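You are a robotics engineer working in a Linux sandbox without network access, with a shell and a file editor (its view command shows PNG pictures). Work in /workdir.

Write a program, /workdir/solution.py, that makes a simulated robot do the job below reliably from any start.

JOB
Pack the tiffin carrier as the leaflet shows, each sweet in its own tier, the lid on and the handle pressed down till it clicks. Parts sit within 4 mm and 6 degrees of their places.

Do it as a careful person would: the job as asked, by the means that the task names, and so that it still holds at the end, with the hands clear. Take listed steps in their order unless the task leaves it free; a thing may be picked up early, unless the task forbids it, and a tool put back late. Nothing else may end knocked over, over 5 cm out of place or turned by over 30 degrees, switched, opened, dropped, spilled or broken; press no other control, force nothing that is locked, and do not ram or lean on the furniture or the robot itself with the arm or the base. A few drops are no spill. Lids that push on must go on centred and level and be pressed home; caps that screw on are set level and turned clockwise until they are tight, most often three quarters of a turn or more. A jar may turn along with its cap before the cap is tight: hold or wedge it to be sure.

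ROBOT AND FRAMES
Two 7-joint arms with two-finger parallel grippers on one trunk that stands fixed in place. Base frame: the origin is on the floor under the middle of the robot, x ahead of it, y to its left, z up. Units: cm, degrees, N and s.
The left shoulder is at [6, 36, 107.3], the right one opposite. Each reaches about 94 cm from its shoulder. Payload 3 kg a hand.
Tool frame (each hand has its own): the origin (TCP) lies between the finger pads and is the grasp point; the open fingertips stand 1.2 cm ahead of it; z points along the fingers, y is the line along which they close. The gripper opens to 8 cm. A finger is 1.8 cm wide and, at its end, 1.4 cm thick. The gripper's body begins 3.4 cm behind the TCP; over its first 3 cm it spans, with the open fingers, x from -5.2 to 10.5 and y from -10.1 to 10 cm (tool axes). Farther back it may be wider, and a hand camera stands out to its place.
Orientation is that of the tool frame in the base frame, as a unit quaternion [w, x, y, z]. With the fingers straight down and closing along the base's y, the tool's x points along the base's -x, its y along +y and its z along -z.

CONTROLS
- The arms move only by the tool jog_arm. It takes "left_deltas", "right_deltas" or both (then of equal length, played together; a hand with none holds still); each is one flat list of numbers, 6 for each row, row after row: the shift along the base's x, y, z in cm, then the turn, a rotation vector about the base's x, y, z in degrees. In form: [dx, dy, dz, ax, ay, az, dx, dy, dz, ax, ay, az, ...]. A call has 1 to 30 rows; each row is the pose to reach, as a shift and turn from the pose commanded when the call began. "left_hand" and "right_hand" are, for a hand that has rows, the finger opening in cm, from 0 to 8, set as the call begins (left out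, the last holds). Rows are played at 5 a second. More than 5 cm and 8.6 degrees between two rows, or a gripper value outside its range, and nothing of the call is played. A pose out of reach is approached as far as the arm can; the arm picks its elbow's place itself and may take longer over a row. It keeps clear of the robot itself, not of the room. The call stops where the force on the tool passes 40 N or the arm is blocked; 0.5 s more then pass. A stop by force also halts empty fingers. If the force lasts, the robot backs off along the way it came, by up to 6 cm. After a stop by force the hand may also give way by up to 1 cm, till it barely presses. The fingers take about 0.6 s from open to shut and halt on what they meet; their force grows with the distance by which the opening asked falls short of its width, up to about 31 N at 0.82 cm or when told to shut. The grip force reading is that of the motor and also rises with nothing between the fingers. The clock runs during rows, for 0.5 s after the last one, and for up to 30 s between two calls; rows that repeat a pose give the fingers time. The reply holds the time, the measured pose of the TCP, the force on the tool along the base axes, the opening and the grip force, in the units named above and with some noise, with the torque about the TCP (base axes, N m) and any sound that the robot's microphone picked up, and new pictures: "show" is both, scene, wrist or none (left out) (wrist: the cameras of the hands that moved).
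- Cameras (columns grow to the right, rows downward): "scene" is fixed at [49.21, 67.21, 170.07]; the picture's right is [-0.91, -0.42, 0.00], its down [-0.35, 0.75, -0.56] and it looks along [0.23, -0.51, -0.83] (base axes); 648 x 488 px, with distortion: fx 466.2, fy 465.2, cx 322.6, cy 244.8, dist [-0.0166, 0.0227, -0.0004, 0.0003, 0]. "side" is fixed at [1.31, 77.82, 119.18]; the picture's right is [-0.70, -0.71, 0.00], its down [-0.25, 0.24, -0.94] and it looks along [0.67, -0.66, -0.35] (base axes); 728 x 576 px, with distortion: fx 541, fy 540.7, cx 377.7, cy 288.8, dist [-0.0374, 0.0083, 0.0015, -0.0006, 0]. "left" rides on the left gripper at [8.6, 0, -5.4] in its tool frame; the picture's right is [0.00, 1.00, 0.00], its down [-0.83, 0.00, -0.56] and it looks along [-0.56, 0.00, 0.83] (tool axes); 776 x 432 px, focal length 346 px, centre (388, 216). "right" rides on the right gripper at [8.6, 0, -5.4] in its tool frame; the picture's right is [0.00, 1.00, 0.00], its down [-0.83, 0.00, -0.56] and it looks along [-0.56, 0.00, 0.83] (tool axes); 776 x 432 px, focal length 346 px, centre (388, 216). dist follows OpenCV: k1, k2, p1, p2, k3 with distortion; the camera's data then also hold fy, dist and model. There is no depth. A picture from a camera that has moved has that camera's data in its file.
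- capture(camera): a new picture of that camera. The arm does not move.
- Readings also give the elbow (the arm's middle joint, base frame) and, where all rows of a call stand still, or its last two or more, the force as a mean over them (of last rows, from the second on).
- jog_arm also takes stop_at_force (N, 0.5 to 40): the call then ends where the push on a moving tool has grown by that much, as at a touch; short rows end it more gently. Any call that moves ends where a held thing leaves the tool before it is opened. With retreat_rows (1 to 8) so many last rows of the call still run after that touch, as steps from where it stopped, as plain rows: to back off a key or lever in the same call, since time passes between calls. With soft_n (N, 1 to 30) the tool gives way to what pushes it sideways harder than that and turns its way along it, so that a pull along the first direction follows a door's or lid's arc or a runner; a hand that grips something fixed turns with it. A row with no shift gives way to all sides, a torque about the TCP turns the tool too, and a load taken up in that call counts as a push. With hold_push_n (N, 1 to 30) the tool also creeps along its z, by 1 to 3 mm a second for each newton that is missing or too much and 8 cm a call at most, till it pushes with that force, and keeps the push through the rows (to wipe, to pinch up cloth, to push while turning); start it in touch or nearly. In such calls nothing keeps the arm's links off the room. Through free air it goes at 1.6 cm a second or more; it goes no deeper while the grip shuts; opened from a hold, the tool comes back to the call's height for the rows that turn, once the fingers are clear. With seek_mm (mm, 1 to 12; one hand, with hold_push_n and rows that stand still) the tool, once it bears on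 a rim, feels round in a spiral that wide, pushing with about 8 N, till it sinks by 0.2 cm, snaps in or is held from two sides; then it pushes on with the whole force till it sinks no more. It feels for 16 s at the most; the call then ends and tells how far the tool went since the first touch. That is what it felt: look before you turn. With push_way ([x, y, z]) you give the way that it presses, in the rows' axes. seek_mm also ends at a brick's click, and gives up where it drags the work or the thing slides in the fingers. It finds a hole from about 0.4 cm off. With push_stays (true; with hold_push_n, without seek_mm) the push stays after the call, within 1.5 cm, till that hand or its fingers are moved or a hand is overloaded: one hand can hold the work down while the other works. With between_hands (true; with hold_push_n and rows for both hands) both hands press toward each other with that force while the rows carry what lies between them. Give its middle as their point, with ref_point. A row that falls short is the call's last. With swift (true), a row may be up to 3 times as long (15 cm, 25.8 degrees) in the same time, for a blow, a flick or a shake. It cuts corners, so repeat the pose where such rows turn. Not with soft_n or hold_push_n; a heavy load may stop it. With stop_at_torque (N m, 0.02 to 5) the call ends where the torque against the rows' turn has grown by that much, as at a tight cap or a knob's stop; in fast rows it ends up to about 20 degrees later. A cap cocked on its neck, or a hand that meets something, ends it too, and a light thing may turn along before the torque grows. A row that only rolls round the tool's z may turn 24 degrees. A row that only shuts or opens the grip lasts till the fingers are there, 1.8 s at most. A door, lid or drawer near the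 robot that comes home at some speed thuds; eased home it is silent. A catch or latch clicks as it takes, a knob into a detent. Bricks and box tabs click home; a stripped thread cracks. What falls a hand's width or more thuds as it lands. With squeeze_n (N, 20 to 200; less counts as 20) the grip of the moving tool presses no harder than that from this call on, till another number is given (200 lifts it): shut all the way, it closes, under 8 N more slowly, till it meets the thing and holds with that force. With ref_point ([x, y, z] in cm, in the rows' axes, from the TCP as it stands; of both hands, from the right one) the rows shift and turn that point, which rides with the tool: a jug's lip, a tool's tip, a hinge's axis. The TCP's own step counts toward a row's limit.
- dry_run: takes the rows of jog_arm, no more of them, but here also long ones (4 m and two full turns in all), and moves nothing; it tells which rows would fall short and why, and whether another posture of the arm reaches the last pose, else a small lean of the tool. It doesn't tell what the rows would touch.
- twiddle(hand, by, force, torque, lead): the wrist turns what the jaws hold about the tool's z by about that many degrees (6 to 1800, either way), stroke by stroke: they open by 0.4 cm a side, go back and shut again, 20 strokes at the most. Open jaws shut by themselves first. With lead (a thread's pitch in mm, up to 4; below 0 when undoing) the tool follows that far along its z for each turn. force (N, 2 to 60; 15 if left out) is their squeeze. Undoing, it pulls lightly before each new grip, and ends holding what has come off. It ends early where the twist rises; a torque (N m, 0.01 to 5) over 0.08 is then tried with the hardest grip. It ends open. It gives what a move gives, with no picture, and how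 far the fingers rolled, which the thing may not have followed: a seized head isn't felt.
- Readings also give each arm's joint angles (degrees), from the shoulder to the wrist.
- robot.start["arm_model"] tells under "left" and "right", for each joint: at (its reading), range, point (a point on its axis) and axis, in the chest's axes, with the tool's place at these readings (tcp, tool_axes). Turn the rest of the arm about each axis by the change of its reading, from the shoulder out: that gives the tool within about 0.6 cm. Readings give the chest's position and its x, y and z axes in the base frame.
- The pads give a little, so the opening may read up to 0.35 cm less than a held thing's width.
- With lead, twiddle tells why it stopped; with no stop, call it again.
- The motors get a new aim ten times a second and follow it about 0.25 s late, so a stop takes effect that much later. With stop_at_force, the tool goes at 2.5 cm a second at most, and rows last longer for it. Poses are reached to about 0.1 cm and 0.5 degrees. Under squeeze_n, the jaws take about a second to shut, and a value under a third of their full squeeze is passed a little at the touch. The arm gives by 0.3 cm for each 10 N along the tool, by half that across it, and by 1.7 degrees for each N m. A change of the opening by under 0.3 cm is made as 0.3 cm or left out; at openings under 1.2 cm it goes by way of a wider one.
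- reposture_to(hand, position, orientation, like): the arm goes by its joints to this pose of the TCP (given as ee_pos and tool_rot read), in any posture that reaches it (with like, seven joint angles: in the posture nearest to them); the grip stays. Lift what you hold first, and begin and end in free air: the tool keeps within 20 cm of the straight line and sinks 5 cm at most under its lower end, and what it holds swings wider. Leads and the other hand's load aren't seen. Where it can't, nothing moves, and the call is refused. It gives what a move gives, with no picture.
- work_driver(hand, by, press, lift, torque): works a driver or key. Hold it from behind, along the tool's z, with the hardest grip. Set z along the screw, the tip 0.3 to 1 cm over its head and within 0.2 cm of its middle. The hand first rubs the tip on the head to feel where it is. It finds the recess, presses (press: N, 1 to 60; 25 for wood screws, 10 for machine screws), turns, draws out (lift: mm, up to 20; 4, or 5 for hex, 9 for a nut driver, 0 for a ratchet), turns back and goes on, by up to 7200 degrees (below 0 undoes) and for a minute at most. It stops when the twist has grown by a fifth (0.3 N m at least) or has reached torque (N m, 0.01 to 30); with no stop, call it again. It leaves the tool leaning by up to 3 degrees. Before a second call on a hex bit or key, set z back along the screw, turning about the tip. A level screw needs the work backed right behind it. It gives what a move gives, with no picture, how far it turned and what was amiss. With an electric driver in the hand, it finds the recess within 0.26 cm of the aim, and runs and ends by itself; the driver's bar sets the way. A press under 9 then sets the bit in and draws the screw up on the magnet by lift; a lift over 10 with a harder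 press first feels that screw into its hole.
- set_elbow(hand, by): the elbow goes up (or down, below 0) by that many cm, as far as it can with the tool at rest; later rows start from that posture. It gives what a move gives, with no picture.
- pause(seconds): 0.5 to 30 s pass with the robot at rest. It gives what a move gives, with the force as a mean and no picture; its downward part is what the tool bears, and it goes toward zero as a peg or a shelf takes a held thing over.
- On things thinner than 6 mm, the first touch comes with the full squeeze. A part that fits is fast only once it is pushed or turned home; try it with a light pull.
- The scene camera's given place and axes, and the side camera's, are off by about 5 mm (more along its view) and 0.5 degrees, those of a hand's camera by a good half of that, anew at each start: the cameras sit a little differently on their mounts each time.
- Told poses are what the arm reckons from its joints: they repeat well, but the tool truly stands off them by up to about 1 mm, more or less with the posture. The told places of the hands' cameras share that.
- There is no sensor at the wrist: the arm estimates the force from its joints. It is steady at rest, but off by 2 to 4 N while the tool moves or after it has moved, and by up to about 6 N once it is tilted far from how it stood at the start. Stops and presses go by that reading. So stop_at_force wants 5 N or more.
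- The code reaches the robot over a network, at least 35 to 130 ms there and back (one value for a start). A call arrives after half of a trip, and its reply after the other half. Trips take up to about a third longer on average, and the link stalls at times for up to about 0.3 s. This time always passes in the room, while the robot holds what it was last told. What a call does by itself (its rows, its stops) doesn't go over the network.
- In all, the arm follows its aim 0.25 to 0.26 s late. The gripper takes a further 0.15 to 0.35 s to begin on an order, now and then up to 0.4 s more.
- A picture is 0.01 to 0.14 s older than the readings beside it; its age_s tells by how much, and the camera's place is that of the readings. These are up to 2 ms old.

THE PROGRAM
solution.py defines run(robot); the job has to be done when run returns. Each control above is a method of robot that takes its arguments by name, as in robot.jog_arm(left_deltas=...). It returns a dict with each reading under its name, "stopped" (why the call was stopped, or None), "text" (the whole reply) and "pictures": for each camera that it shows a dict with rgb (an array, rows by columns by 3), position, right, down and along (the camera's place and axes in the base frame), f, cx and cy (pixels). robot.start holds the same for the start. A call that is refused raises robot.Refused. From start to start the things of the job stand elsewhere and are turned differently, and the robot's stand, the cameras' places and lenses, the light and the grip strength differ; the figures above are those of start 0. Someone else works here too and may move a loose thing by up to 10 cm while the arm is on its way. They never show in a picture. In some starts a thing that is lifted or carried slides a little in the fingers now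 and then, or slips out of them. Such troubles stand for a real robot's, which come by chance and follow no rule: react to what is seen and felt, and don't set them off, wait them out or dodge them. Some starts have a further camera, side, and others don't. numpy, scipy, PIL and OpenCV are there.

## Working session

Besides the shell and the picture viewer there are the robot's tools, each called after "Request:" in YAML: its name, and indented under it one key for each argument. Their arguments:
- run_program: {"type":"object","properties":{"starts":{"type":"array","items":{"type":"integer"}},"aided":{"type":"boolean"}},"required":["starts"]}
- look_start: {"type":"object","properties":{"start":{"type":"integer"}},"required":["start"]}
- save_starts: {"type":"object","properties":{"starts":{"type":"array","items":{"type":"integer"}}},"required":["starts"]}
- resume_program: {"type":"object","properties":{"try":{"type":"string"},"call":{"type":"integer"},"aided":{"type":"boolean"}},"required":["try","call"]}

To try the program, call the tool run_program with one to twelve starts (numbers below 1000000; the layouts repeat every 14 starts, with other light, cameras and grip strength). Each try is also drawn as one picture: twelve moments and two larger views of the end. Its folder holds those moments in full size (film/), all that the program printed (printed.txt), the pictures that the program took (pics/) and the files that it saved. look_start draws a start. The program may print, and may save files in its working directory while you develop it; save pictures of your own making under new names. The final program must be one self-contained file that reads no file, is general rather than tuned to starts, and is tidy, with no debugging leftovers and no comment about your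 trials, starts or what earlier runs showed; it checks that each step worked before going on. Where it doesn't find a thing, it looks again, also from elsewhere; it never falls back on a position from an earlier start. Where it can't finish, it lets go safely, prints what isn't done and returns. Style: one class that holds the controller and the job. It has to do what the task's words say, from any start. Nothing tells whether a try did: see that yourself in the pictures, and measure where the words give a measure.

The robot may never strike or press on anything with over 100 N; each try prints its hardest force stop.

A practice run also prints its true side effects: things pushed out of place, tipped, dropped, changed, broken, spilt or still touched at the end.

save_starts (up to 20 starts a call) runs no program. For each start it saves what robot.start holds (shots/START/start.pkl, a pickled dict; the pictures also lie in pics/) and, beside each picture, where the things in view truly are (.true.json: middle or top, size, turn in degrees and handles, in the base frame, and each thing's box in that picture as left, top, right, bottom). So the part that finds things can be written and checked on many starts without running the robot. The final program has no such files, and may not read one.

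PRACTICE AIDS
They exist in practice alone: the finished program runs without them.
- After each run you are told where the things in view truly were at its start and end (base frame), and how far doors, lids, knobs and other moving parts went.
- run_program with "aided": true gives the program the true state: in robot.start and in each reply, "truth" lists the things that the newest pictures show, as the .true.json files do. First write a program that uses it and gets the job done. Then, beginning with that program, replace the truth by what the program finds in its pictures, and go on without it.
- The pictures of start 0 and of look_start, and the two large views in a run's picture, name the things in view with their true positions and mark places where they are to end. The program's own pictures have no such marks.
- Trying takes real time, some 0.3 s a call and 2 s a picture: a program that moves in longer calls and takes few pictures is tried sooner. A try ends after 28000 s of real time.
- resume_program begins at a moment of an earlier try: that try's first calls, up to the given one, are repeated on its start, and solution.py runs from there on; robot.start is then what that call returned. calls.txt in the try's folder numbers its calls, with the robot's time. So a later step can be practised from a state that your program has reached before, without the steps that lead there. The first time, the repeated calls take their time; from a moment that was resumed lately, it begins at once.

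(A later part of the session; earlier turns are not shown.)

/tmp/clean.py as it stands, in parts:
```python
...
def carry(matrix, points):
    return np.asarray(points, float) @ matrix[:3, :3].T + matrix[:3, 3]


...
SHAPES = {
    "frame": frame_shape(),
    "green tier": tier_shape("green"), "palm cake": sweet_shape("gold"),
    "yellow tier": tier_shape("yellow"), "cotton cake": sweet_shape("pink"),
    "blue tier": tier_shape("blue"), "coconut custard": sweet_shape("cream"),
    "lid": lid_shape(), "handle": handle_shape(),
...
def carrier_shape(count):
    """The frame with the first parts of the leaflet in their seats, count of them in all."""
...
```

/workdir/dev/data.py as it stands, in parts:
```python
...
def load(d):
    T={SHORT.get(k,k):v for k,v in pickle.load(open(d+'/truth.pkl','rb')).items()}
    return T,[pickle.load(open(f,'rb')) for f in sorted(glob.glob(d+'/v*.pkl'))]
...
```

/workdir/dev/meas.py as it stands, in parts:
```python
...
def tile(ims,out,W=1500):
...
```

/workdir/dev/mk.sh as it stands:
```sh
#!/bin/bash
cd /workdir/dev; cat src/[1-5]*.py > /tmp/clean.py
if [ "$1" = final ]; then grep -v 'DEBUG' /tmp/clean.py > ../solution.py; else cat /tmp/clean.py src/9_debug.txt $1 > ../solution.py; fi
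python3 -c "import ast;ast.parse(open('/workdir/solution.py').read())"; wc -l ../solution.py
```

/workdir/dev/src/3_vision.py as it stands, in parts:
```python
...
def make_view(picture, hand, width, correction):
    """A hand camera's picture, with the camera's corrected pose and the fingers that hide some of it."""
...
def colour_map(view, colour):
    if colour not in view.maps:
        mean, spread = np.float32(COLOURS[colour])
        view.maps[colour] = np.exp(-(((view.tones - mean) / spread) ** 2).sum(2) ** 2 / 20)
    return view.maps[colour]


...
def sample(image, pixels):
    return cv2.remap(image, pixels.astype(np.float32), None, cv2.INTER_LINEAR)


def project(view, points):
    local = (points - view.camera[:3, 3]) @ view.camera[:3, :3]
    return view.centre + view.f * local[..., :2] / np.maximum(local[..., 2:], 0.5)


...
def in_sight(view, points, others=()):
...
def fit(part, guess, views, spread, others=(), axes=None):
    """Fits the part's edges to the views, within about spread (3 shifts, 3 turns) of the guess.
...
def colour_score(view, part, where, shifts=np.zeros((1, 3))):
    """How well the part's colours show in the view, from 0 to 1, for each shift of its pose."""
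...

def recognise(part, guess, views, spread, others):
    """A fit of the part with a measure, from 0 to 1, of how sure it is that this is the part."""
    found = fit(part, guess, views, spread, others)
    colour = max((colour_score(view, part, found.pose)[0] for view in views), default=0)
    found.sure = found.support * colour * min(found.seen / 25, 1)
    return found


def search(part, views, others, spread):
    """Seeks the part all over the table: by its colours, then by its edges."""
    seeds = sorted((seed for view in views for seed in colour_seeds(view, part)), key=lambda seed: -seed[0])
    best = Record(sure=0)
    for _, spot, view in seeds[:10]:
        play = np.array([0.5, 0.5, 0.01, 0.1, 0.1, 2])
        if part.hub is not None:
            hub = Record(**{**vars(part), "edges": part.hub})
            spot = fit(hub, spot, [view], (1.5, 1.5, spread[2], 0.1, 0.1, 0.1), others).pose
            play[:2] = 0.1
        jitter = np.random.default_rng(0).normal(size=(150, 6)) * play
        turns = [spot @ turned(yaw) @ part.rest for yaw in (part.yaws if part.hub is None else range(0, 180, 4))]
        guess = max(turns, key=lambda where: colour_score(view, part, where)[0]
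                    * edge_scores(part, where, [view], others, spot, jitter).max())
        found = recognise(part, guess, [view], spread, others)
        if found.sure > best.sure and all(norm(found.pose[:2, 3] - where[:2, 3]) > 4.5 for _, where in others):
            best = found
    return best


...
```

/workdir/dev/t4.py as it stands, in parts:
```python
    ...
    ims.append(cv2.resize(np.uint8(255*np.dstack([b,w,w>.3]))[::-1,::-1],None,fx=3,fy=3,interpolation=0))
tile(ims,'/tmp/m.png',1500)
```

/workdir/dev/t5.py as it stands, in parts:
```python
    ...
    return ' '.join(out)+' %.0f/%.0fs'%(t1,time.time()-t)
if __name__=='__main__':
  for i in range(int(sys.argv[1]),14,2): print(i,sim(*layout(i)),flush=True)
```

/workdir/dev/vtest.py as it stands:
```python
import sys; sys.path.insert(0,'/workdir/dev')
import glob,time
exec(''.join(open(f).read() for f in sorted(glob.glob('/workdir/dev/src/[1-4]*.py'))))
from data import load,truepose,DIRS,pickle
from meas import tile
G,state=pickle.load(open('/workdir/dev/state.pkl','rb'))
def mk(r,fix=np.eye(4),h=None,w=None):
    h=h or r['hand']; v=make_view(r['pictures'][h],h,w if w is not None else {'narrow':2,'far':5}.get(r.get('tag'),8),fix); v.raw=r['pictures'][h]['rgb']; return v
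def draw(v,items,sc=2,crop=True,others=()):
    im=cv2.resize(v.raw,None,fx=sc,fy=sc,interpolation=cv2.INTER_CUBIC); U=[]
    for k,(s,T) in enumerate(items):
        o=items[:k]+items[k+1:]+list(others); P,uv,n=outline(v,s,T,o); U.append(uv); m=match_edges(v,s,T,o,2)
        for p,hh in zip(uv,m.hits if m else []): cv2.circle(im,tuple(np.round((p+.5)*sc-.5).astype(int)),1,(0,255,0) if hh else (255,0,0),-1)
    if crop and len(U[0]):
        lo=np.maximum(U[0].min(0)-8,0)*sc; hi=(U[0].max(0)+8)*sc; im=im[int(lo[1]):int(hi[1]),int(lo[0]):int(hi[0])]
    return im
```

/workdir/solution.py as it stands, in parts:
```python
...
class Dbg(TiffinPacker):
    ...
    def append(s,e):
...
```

```bash
cd /workdir/dev; python3 - <<'E'
p='src/3_vision.py'; s=open(p).read()
a=s.index('def recognise('); b=s.index('def search(')
s=s[:a]+'''def recognise(part, guess, views, spread, others, axes=None):
    """A fit of the part with a measure, from 0 to 1, of how sure it is that the part is there."""
    found = fit(part, guess, views, spread, others, axes)
    colour, points, share = part.probes[0]
    points, shows = carry(found.pose, points), 0
    for view in views:
        clear = in_sight(view, points, others)
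        values = sample(colour_map(view, colour), project(view, points)[None])[0, clear]
        shows = max(shows, min((values.sum() + 1) / (clear.sum() + 1) / (0.75 * share), 1))
    found.sure = found.support * shows * min(found.seen / 20, 1)
    return found


'''+s[b:]
s=s.replace('''        found = recognise(part, guess, [view], spread, others)
''','''        found = recognise(part, guess, [view], spread, others)
        found.sure = min(found.sure, found.support * colour_score(view, part, found.pose)[0])
''')
open(p,'w').write(s)
E
cat > show.py <<'E'
from vtest import *
def loadv(f):
    r=pickle.load(open(f,'rb')); v=make_view(*r['args']); v.raw=r['args'][0]['rgb']
    sh=lambda n:carrier_shape(r['packed']) if n=='frame' else SHAPES[n]
    items={n:(sh(n),w) for n,w in r['places'].items()}
    for h,l in r['loads'].items(): items[l.name]=(sh(l.name),r['tools'][h]@l.pose)
    return r,v,items
if __name__=='__main__':
    ims=[]
    for a in sys.argv[2:]:
        f=glob.glob('/workdir/runs/%s*/v%03d.pkl'%(sys.argv[1],int(a)))[0]; r,v,items=loadv(f)
        ims.append(cv2.putText(draw(v,list(items.values()),1 if len(sys.argv)>4 else 2,False).copy(),a,(4,16),0,.6,(255,255,0),2))
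    tile(ims,'/tmp/m.png',1560)
E
./mk.sh
```

```text
1146 ../solution.py
```

Request:
run_program:
  starts: [0]
  aided: true

```text
start 0: the program ran to its end; ended at 442 s after 323 calls; force stops 0; side effects: none; picture: runs/012_start0/film.png
truly, at the start (base frame, cm): tiffin frame middle [76.3, 3.9, 80.7], turned -92.0 degrees; green tiffin tier middle [88.2, 30.6, 74.6], turned -96.0 degrees; palm cake middle [61.5, -35.6, 73.6], turned 131.0 degrees; yellow tiffin tier middle [69.9, 22.8, 74.6], turned -180.0 degrees; cotton cake middle [61.1, -12.4, 74.4], turned 113.0 degrees; blue tiffin tier middle [81.3, -14.1, 74.6], turned -152.0 degrees; coconut custard middle [60.8, -21.0, 74.4], turned 173.0 degrees; tiffin lid middle [72.7, 51.1, 73.8], turned -52.0 degrees; tiffin handle middle [81.3, -33.6, 73.3], turned -150.0 degrees; sweets board middle [63.6, -18.4, 72.4], turned -104.0 degrees
truly, at the end (base frame, cm): tiffin frame middle [71.0, 3.1, 80.7], turned -91.0 degrees; green tiffin tier middle [71.1, 3.1, 74.9], turned 89.0 degrees; palm cake middle [71.2, 2.9, 74.5], turned -155.0 degrees; yellow tiffin tier middle [71.0, 3.2, 79.7], turned -91.0 degrees; cotton cake middle [71.2, 3.1, 79.3], turned 141.0 degrees; blue tiffin tier middle [71.1, 3.1, 84.5], turned -92.0 degrees; coconut custard middle [70.8, 3.0, 84.1], turned 155.0 degrees; tiffin lid middle [71.1, 3.2, 88.3], turned -83.0 degrees; tiffin handle middle [71.0, 3.1, 91.5], turned -91.0 degrees
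t 442.2 calls 323 packed 9
```

```bash
cd /workdir; grep -v '^    \|^  File' runs/012_start0/log.txt
```

```text
PICK c18 frame left cost 1.2 lean 0 yaw -90 slant 0 from [76.29  3.95 72.  ] to [71.  3. 72.]
  obs c21 frame err[0.04 0.01 0.04] yaw0.4 tilt0.0/0  
  obs c23 frame err[0.06 0.01 0.04] yaw0.3 tilt0.0/0  
   c25 t48 l [76.56, 10.53, 87.46] F [-0.8, 0.2, 0.1] w None 2.99 0.0  
   c26 t50 l [76.57, 10.53, 87.42] F [-1.8, -0.9, 0.7] w 0.0 0.29 31.3  
  load c28 frame sup 0.96/0.96 n167 d [0.04 0.01 0.03] [-0.2  0.   0. ] err[ 0.08 -0.05 -0.1 ] yaw-0.2 tilt0.3/0
  load c32 frame sup 0.93/0.93 n167 d [-0.01  0.   -0.01] [-0.   0.   0.1] err[ 0.12 -0.03 -0.05] yaw-0.1 tilt0.1/0
  obs c32 frame UNSEEN  
   c34 t58 l [71.01, 9.67, 87.43] F [-0.8, 0.5, -1.8] w None 0.29 30.6 stopped in row 16 (left hand): the force on t 
  lowered [-0.02  0.08 -0.09]
   c35 t60 l [71.06, 9.58, 87.43] F [-0.8, 0.3, -0.1] w 3.0 2.99 0.1  
PICK c41 green tier left cost 2.5 lean 0 yaw 0 slant 0 from [88.3  30.57 72.  ] to [71.05  3.07 72.3 ]
  obs c45 green tier err[ 0.07  0.   -0.01] yaw0.3 tilt0.1/0  
  obs c47 green tier err[ 0.09 -0.03  0.01] yaw0.0 tilt0.2/0  
   c51 t81 l [82.99, 31.14, 75.99] F [-2.3, 0.4, -0.8] w None 3.04 0.1  
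   c52 t83 l [83.0, 31.14, 75.99] F [-2.6, -0.1, -0.3] w 0.0 0.41 31.0  
  load c54 green tier sup 0.90/0.78 n62 d [ 0.01 -0.03 -0.06] [-0.5 -0.2 -0.6] err[-0.02  0.06 -0.01] yaw-0.5 tilt0.7/1
  load c60 green tier sup 0.76/0.58 n63 d [-0.    0.09  0.08] [-0.5  0.  -0.3] err[ 0.04 -0.09 -0.12] yaw-0.2 tilt0.4/0
  obs c60 frame err[ 0.1  -0.04  0.04] yaw-0.7 tilt0.0/0  
  load c65 green tier sup 0.87/0.90 n63 d [ 0.03 -0.02 -0.07] [-0.1 -0.  -0.1] err[ 0.1  -0.04 -0.04] yaw0.4 tilt0.5/0
  obs c65 frame err[ 0.07 -0.03  0.04] yaw-0.6 tilt0.0/0  
   c69 t107 l [76.44, 2.95, 76.28] F [-1.4, -0.2, 0.1] w None 0.41 31.1 stopped in row 30 (left hand): the force on t 
  lowered [ 0.07 -0.02  0.03]
   c70 t108 l [76.32, 3.0, 76.27] F [-0.9, -1.1, -0.8] w 2.2 2.2 0.0  
   c72 t112 l [76.33, 2.98, 97.95] F [-0.6, -0.2, 0.4] w 8.0 8.0 0.1  
  obs c73 frame UNSEEN  MISS ['frame']
  SEAT c73 green tier sup 0.95 n179 [-0.06  0.01 -0.04] [ 0.4  0.4 -0.3] err[ 0.06  0.01 -0.05] yaw0.1 tilt0.6/0 true [0.   0.   0.35]
PICK c77 palm cake right cost 1.1 lean 0 yaw 52.5 slant 0 from [ 61.58 -35.49  72.03] to [71.05  3.1  72.6 ]
  obs c81 palm cake err[0.08 0.12 0.05] yaw0.0 tilt0.7/0  
  obs c83 palm cake err[0.06 0.15 0.02] yaw0.0 tilt0.4/0  
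   c86 t131 r [61.52, -35.47, 74.88] F [-0.9, 0.8, 0.0] w None 6.61 0.0  
   c87 t133 r [61.52, -35.48, 74.85] F [-0.7, 0.4, 0.3] w 4.45 4.47 2.5  
  load c89 palm cake sup 0.65/0.71 n48 d [-0.2   0.07 -0.02] [ 0.9 -3.3  0. ] err[ 0.15  0.34 -0.01] yaw0.0 tilt3.5/0
  load c94 palm cake sup 0.79/0.79 n48 d [ 0.04 -0.06 -0.  ] [-0.  -0.5  0.1] err[-0.19  0.31 -0.05] yaw0.0 tilt4.0/0
  obs c94 frame err[-0.03  0.15  0.05] yaw0.0 tilt0.0/0  
  load c99 palm cake sup 0.77/0.75 n47 d [-0.05 -0.01  0.08] [0.  0.6 0. ] err[-0.22  0.25 -0.15] yaw0.0 tilt3.6/0
  obs c99 frame err[-0.05  0.12  0.05] yaw0.3 tilt0.0/0  
   c103 t152 r [71.06, 2.92, 75.76] F [-0.8, -2.6, 3.9] w None 4.47 2.9  
  lowered [-0.03 -0.02  0.21]
   c104 t154 r [71.07, 2.9, 75.67] F [0.5, -2.4, 2.8] w 5.3 5.28 0.0  
   c106 t158 r [71.07, 2.97, 98.01] F [1.3, 0.3, 1.1] w 8.0 7.97 0.1  
  obs c107 frame err[-0.02  0.15  0.04] yaw0.1 tilt0.0/0  
  SEAT c107 palm cake sup 0.96 n56 [-0.1  -0.07  0.  ] [ 0.5 -0.4 -0. ] err[-0.06  0.22 -0.36] yaw0.0 tilt0.6/0 true [ 0.1 -0.2  1. ]
PICK c111 yellow tier left cost 0.8 lean 0 yaw 180 slant 0 from [69.99 22.78 72.08] to [71.07  3.08 77.21]
  obs c116 yellow tier err[ 0.04  0.01 -0.06] yaw0.3 tilt0.3/0  
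  obs c118 yellow tier err[ 0.01 -0.   -0.03] yaw0.4 tilt0.3/0  
   c120 t178 l [69.82, 28.16, 75.98] F [-1.8, 0.2, 0.4] w None 3.04 0.1  
   c121 t180 l [69.83, 28.15, 76.02] F [-1.0, 0.1, 0.6] w 0.0 0.41 31.3  
  load c123 yellow tier sup 0.89/0.92 n63 d [0.05 0.   0.03] [ 0.4 -0.3  0.4] err[-0.01  0.01  0.01] yaw-0.1 tilt0.6/1
  load c128 yellow tier sup 0.86/0.86 n63 d [-0.    0.03 -0.03] [0.1 0.  0.2] err[ 0.08 -0.06  0.03] yaw-0.0 tilt0.6/1
  obs c128 frame UNSEEN  MISS ['frame']
  load c133 yellow tier sup 0.86/0.89 n63 d [-0.02  0.   -0.01] [ 0.  -0.  -0.1] err[ 0.06 -0.08 -0.03] yaw-0.0 tilt0.4/0
  obs c133 frame UNSEEN  MISS ['frame']
   c137 t199 l [65.7, 3.03, 81.09] F [-0.6, -0.9, 0.2] w None 0.41 30.8 stopped in row 21 (left hand): the force on t 
  lowered [ 0.01 -0.01 -0.1 ]
   c138 t201 l [65.7, 3.03, 81.09] F [-0.9, -0.5, 0.0] w 2.2 2.2 0.1  
   c140 t205 l [65.68, 2.98, 98.03] F [-0.9, -0.7, -1.2] w 8.0 8.0 0.1  
  obs c141 frame UNSEEN  MISS ['frame']
  SEAT c141 yellow tier sup 0.95 n188 [ 0.03 -0.01 -0.15] [ 0.  -0.3  0.1] err[ 0.09 -0.01 -0.04] yaw0.2 tilt0.3/0 true [0.   0.1  5.15]
PICK c145 cotton cake left cost 1.1 lean 0 yaw 277.5 slant 0 from [ 61.06 -12.42  72.89] to [71.08  3.19 77.5 ]
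  obs c149 cotton cake err[ 0.01 -0.05  0.15] yaw0.0 tilt3.2/0  
  obs c151 cotton cake err[-0.03 -0.07  0.15] yaw0.0 tilt3.8/0  
   c153 t224 l [61.12, -12.39, 75.79] F [-0.6, 0.1, -0.2] w None 6.61 0.1  
   c154 t226 l [61.13, -12.4, 75.81] F [-0.5, 0.1, -0.1] w 4.45 4.47 1.8  
  load c156 cotton cake sup 0.84/0.75 n31 d [0.05 0.01 0.02] [ 0.8 -0.6  0. ] err[-0.06 -0.02  0.07] yaw0.0 tilt1.0/0
  load c161 cotton cake sup 0.84/0.87 n31 d [-0.01  0.01 -0.04] [ 0.6 -0.5  0. ] err[-0.07 -0.01  0.1 ] yaw0.0 tilt1.6/0
  obs c161 frame err[0.09 0.09 0.03] yaw0.1 tilt0.0/0  MISS ['blue tier']
  load c166 cotton cake sup 0.77/0.76 n31 d [0.04 0.02 0.04] [ 0.6 -0.2  0. ] err[-0.08  0.01  0.11] yaw0.0 tilt2.6/0
  obs c166 frame UNSEEN  MISS ['frame']
   c169 t242 l [71.19, 3.02, 80.66] F [-0.1, -0.5, 1.9] w None 4.47 1.8  
  lowered [ 0.07 -0.01  0.26]
   c170 t244 l [71.1, 3.04, 80.51] F [-0.2, -0.8, 0.5] w 5.3 5.28 0.2  
   c172 t247 l [71.08, 3.05, 97.98] F [-0.5, -0.5, 0.1] w 8.0 7.97 0.0  
  obs c173 frame err[0.1  0.11 0.02] yaw0.1 tilt0.0/0  
  SEAT c173 cotton cake sup 0.95 n40 [ 0.09 -0.27  0.09] [0.2 0.3 0. ] err[ 0.22 -0.08 -0.09] yaw0.0 tilt0.3/0 true [0.1 0.  5.7]
PICK c177 blue tier right cost 2.9 lean -10 yaw 360 slant 0 from [ 81.32 -14.04  72.02] to [71.11  3.17 82.06]
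  obs c181 blue tier err[ 0.04  0.16 -0.  ] yaw0.2 tilt0.2/0  
  obs c183 blue tier err[ 0.05  0.16 -0.03] yaw0.1 tilt0.2/0  
   c186 t264 r [83.88, -18.71, 76.01] F [-0.5, -0.6, 0.3] w None 2.99 0.0  
   c187 t266 r [83.88, -18.73, 76.01] F [-0.5, -1.0, 0.9] w 0.0 0.41 30.9  
  load c189 blue tier sup 0.73/0.83 n52 d [-0.03  0.17  0.13] [0.2 0.1 1. ] err[ 0.04  0.24 -0.07] yaw1.1 tilt0.2/1
  load c194 blue tier sup 0.76/0.74 n55 d [ 0.   -0.06 -0.07] [ 0.3 -0.1  0. ] err[-0.12  0.14 -0.07] yaw0.1 tilt0.2/1
  obs c194 frame err[-0.    0.3   0.01] yaw-1.4 tilt0.0/0  
  load c199 blue tier sup 0.82/0.83 n49 d [-0.02 -0.05 -0.04] [ 0.1 -0.1  0.2] err[-0.05  0.1  -0.04] yaw0.5 tilt0.1/0
  obs c199 frame UNSEEN  MISS ['frame']
   c203 t283 r [76.42, 3.15, 85.92] F [1.9, 0.1, 1.3] w None 0.41 31.2 stopped in row 11 (right hand): the force on  
  lowered [ 0.02  0.03 -0.15]
   c204 t285 r [76.42, 3.14, 85.92] F [2.3, 0.1, 1.1] w 2.2 2.2 0.0  
   c206 t288 r [76.39, 3.09, 97.96] F [0.8, -1.3, -1.2] w 8.0 7.97 0.2  
  obs c207 frame UNSEEN  MISS ['frame']
  SEAT c207 blue tier sup 0.94 n161 [-0.   -0.07 -0.19] [-0.2  0.3 -0.1] err[-0.04  0.21 -0.04] yaw0.5 tilt0.3/0 true [0.   0.   9.95]
PICK c211 coconut custard right cost 1.1 lean 0 yaw 67.5 slant 0 from [ 60.95 -20.89  72.8 ] to [71.11  3.21 82.33]
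  obs c215 coconut custard err[0.04 0.15 0.02] yaw0.0 tilt0.6/0  
  obs c217 coconut custard err[ 0.02  0.18 -0.  ] yaw0.0 tilt0.3/0  
   c219 t303 r [60.82, -20.84, 75.69] F [1.6, -1.2, -0.1] w None 6.58 0.1  
   c220 t305 r [60.84, -20.85, 75.67] F [1.3, -1.4, -0.1] w 4.45 4.55 1.9  
  load c222 coconut custard sup 0.79/0.82 n48 d [-0.19  0.06  0.13] [-0.3 -0.1 -0. ] err[ 0.13  0.33 -0.16] yaw0.0 tilt0.4/0
  load c227 coconut custard sup 0.77/0.77 n48 d [-0.04  0.   -0.01] [-0.2 -0.4 -0. ] err[ 0.15  0.35 -0.17] yaw0.0 tilt1.1/0
  obs c227 frame err[-0.01  0.2  -0.03] yaw-0.5 tilt0.0/0  
  load c231 coconut custard sup 0.79/0.77 n48 d [-0.    0.01  0.05] [-0.1 -0.1 -0. ] err[ 0.13  0.32 -0.23] yaw0.0 tilt1.1/0
  obs c231 frame err[-0.02  0.22 -0.05] yaw-1.1 tilt0.1/0  
   c233 t318 r [70.92, 3.04, 85.53] F [1.9, -1.5, -0.7] w None 4.55 2.5  
  lowered [-0.06 -0.05  0.16]
   c234 t320 r [70.93, 3.04, 85.53] F [1.9, -1.5, -0.5] w 5.3 5.34 0.0  
   c236 t323 r [70.95, 3.06, 97.93] F [2.2, 1.5, 0.4] w 8.0 8.0 0.1  
  obs c237 frame err[-0.    0.21 -0.07] yaw-0.4 tilt0.1/0  
  SEAT c237 coconut custard sup 0.98 n57 [-0.12 -0.23  0.14] [ 0.3 -0.2  0. ] err[ 0.1   0.22 -0.03] yaw0.0 tilt0.4/0 true [-0.3 -0.2 10.5]
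PICK c241 lid left cost 0.0 lean 0 yaw 322.5 slant 0 from [72.79 51.02 72.05] to [71.12  3.2  86.88]
  obs c245 lid err[ 0.11 -0.05 -0.05] yaw0.0 tilt0.3/0  
  obs c247 lid err[ 0.12 -0.1  -0.07] yaw0.0 tilt0.1/0  
   c249 t339 l [72.8, 50.99, 75.27] F [-1.1, -1.8, 0.5] w None 4.47 0.1  
   c250 t341 l [72.81, 50.98, 75.24] F [-0.5, -1.3, 0.0] w 0.0 2.09 31.2  
  load c252 lid sup 0.97/0.95 n61 d [ 0.    0.04 -0.06] [-0.2  0.3  0. ] err[ 0.09 -0.01 -0.06] yaw0.0 tilt0.2/0
  load c257 lid sup 0.92/0.79 n62 d [0.01 0.01 0.01] [ 0.1  0.1 -0. ] err[ 0.09 -0.08 -0.03] yaw0.0 tilt0.3/0
  obs c257 frame UNSEEN  MISS ['frame']
  load c262 lid sup 0.90/0.90 n62 d [-0.04 -0.    0.03] [ 0. -0.  0.] err[ 0.09 -0.14 -0.11] yaw0.0 tilt0.2/0
  obs c262 frame err[ 0.05 -0.02 -0.08] yaw-0.1 tilt0.1/0  
   c266 t358 l [71.11, 3.06, 89.73] F [-1.7, -0.6, -0.4] w None 2.09 31.0  
  lowered [ 0.02 -0.03 -0.48]
   c267 t360 l [71.12, 3.05, 89.74] F [-1.7, -0.8, 0.0] w 4.0 4.0 0.0  
   c269 t363 l [71.17, 3.06, 98.0] F [-1.0, -0.3, 0.2] w 8.0 8.0 0.0  
  obs c270 frame err[ 0.05  0.02 -0.07] yaw-0.3 tilt0.1/0  
  SEAT c270 lid sup 0.95 n84 [ 0.04  0.   -0.44] [ 0.1  0.3 -0. ] err[ 0.08 -0.01 -0.06] yaw0.0 tilt0.3/0 true [ 0.    0.   14.55]
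PICK c274 handle right cost 2.0 lean 0 yaw -90 slant 0 from [ 83.33 -36.75  73.8 ] to [ 68. -12.  92.]
  obs c278 handle err[ 0.04  0.04 -0.04] yaw0.5 tilt98.1/98  
  obs c280 handle err[ 0.03  0.06 -0.06] yaw0.3 tilt98.2/98  
   c283 t382 r [76.93, -39.1, 74.22] F [-0.1, -1.7, 2.1] w None 4.0 0.0  
   c284 t384 r [76.94, -39.1, 74.21] F [0.0, -2.1, 1.5] w 0.0 1.3 30.8  
  load c286 handle sup 0.79/0.92 n50 d [ 0.17  0.05 -0.1 ] [ 0.1  0.5 -0.2] err[-0.04 -0.01  0.08] yaw0.3 tilt98.8/98
  load c290 handle sup 1.00/0.98 n51 d [-0.    0.02  0.03] [-0.2  0.3 -0.4] err[-0.07  0.09 -0.04] yaw0.4 tilt41.3/40
  load c294 handle sup 0.96/0.98 n52 d [-0.01 -0.03  0.02] [-0.   0.1 -0.4] err[-0.05  0.07 -0.04] yaw0.6 tilt41.4/40
   c297 t404 l [67.83, -7.61, 97.07] F [-1.7, 0.1, -0.6] w None 4.49 0.0  
   c298 t406 l [67.82, -7.61, 97.03] F [-1.8, 0.2, -0.5] w 0.0 1.71 31.4  
   c299 t408 r [61.35, -11.62, 93.24] F [4.0, -3.0, -2.1] w 4.0 4.0 0.1  
  load c305 handle sup 0.80/0.74 n55 d [ 0.08  0.03 -0.08] [ 0.2 -0.6  0.3] err[ 0.05 -0.01  0.12] yaw-0.6 tilt1.1/2
  obs c305 frame err[ 0.06  0.04 -0.08] yaw-0.3 tilt0.1/0  
  load c310 handle sup 0.85/0.89 n55 d [ 0.05  0.   -0.1 ] [-0.  -0.5 -0.3] err[ 0.07 -0.05  0.24] yaw0.0 tilt0.5/0
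  obs c310 frame err[ 0.02  0.01 -0.08] yaw-0.3 tilt0.1/0  
   c313 t426 l [71.08, 2.93, 94.52] F [-0.2, -0.1, 0.2] w None 1.71 31.5 stopped in row 7 (left hand): the force on th 
   c314 t427 l [71.04, 2.95, 94.4] F [-0.3, -0.8, -2.4] w None 1.71 30.8 stopped in row 2 (left hand): the force on th snap
  lowered [-0.03 -0.03  0.31]
   c315 t429 l [71.04, 2.94, 94.51] F [-0.9, 0.0, -0.5] w 4.0 4.0 0.1  
   c317 t432 l [71.02, 2.97, 97.96] F [-0.8, -0.1, -0.3] w 0.0 0.0 24.1  
   c318 t434 l [71.1, 2.97, 96.46] F [-0.6, 1.5, 1.5] w None 0.0 23.9 stopped in row 6 (left hand): the force on th 
   c320 t437 l [71.07, 3.04, 100.4] F [-0.9, 0.2, -1.2] w 8.0 7.95 0.1  
  obs c321 frame UNSEEN  MISS ['frame']
  SEAT c321 handle sup 0.89 n115 [0.03 0.07 0.17] [0.7 0.4 0.5] err[ 0.13 -0.05  0.09] yaw0.2 tilt0.9/0 true [ 0.   0.  15.8]
```

View /workdir/runs/012_start0/film.png

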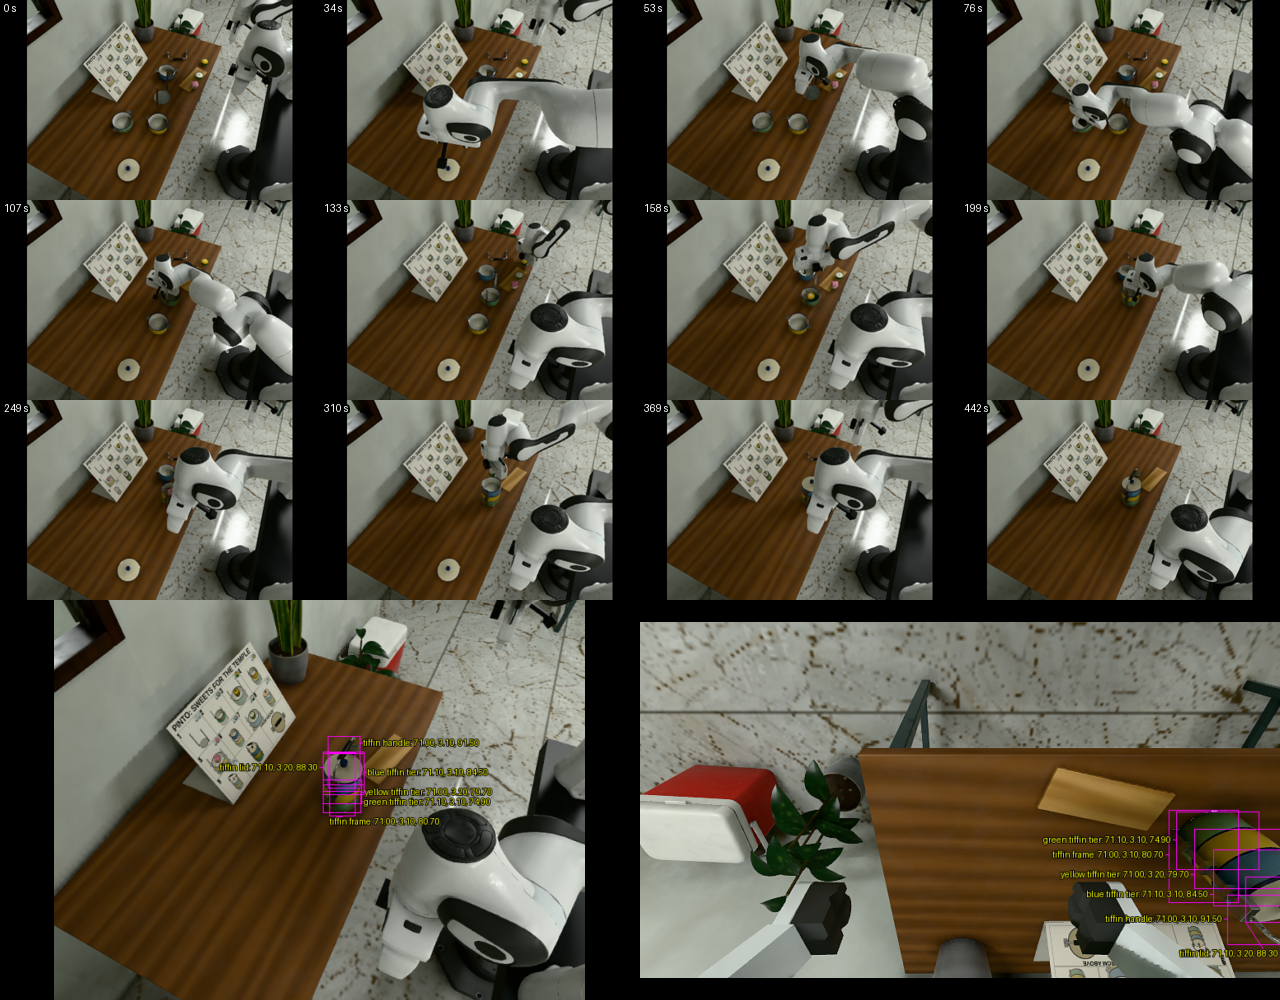

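```bash
cd /workdir/dev; python3 show.py 012 73 94 128 133 166 199 257 310
```

```text
(no output)
```

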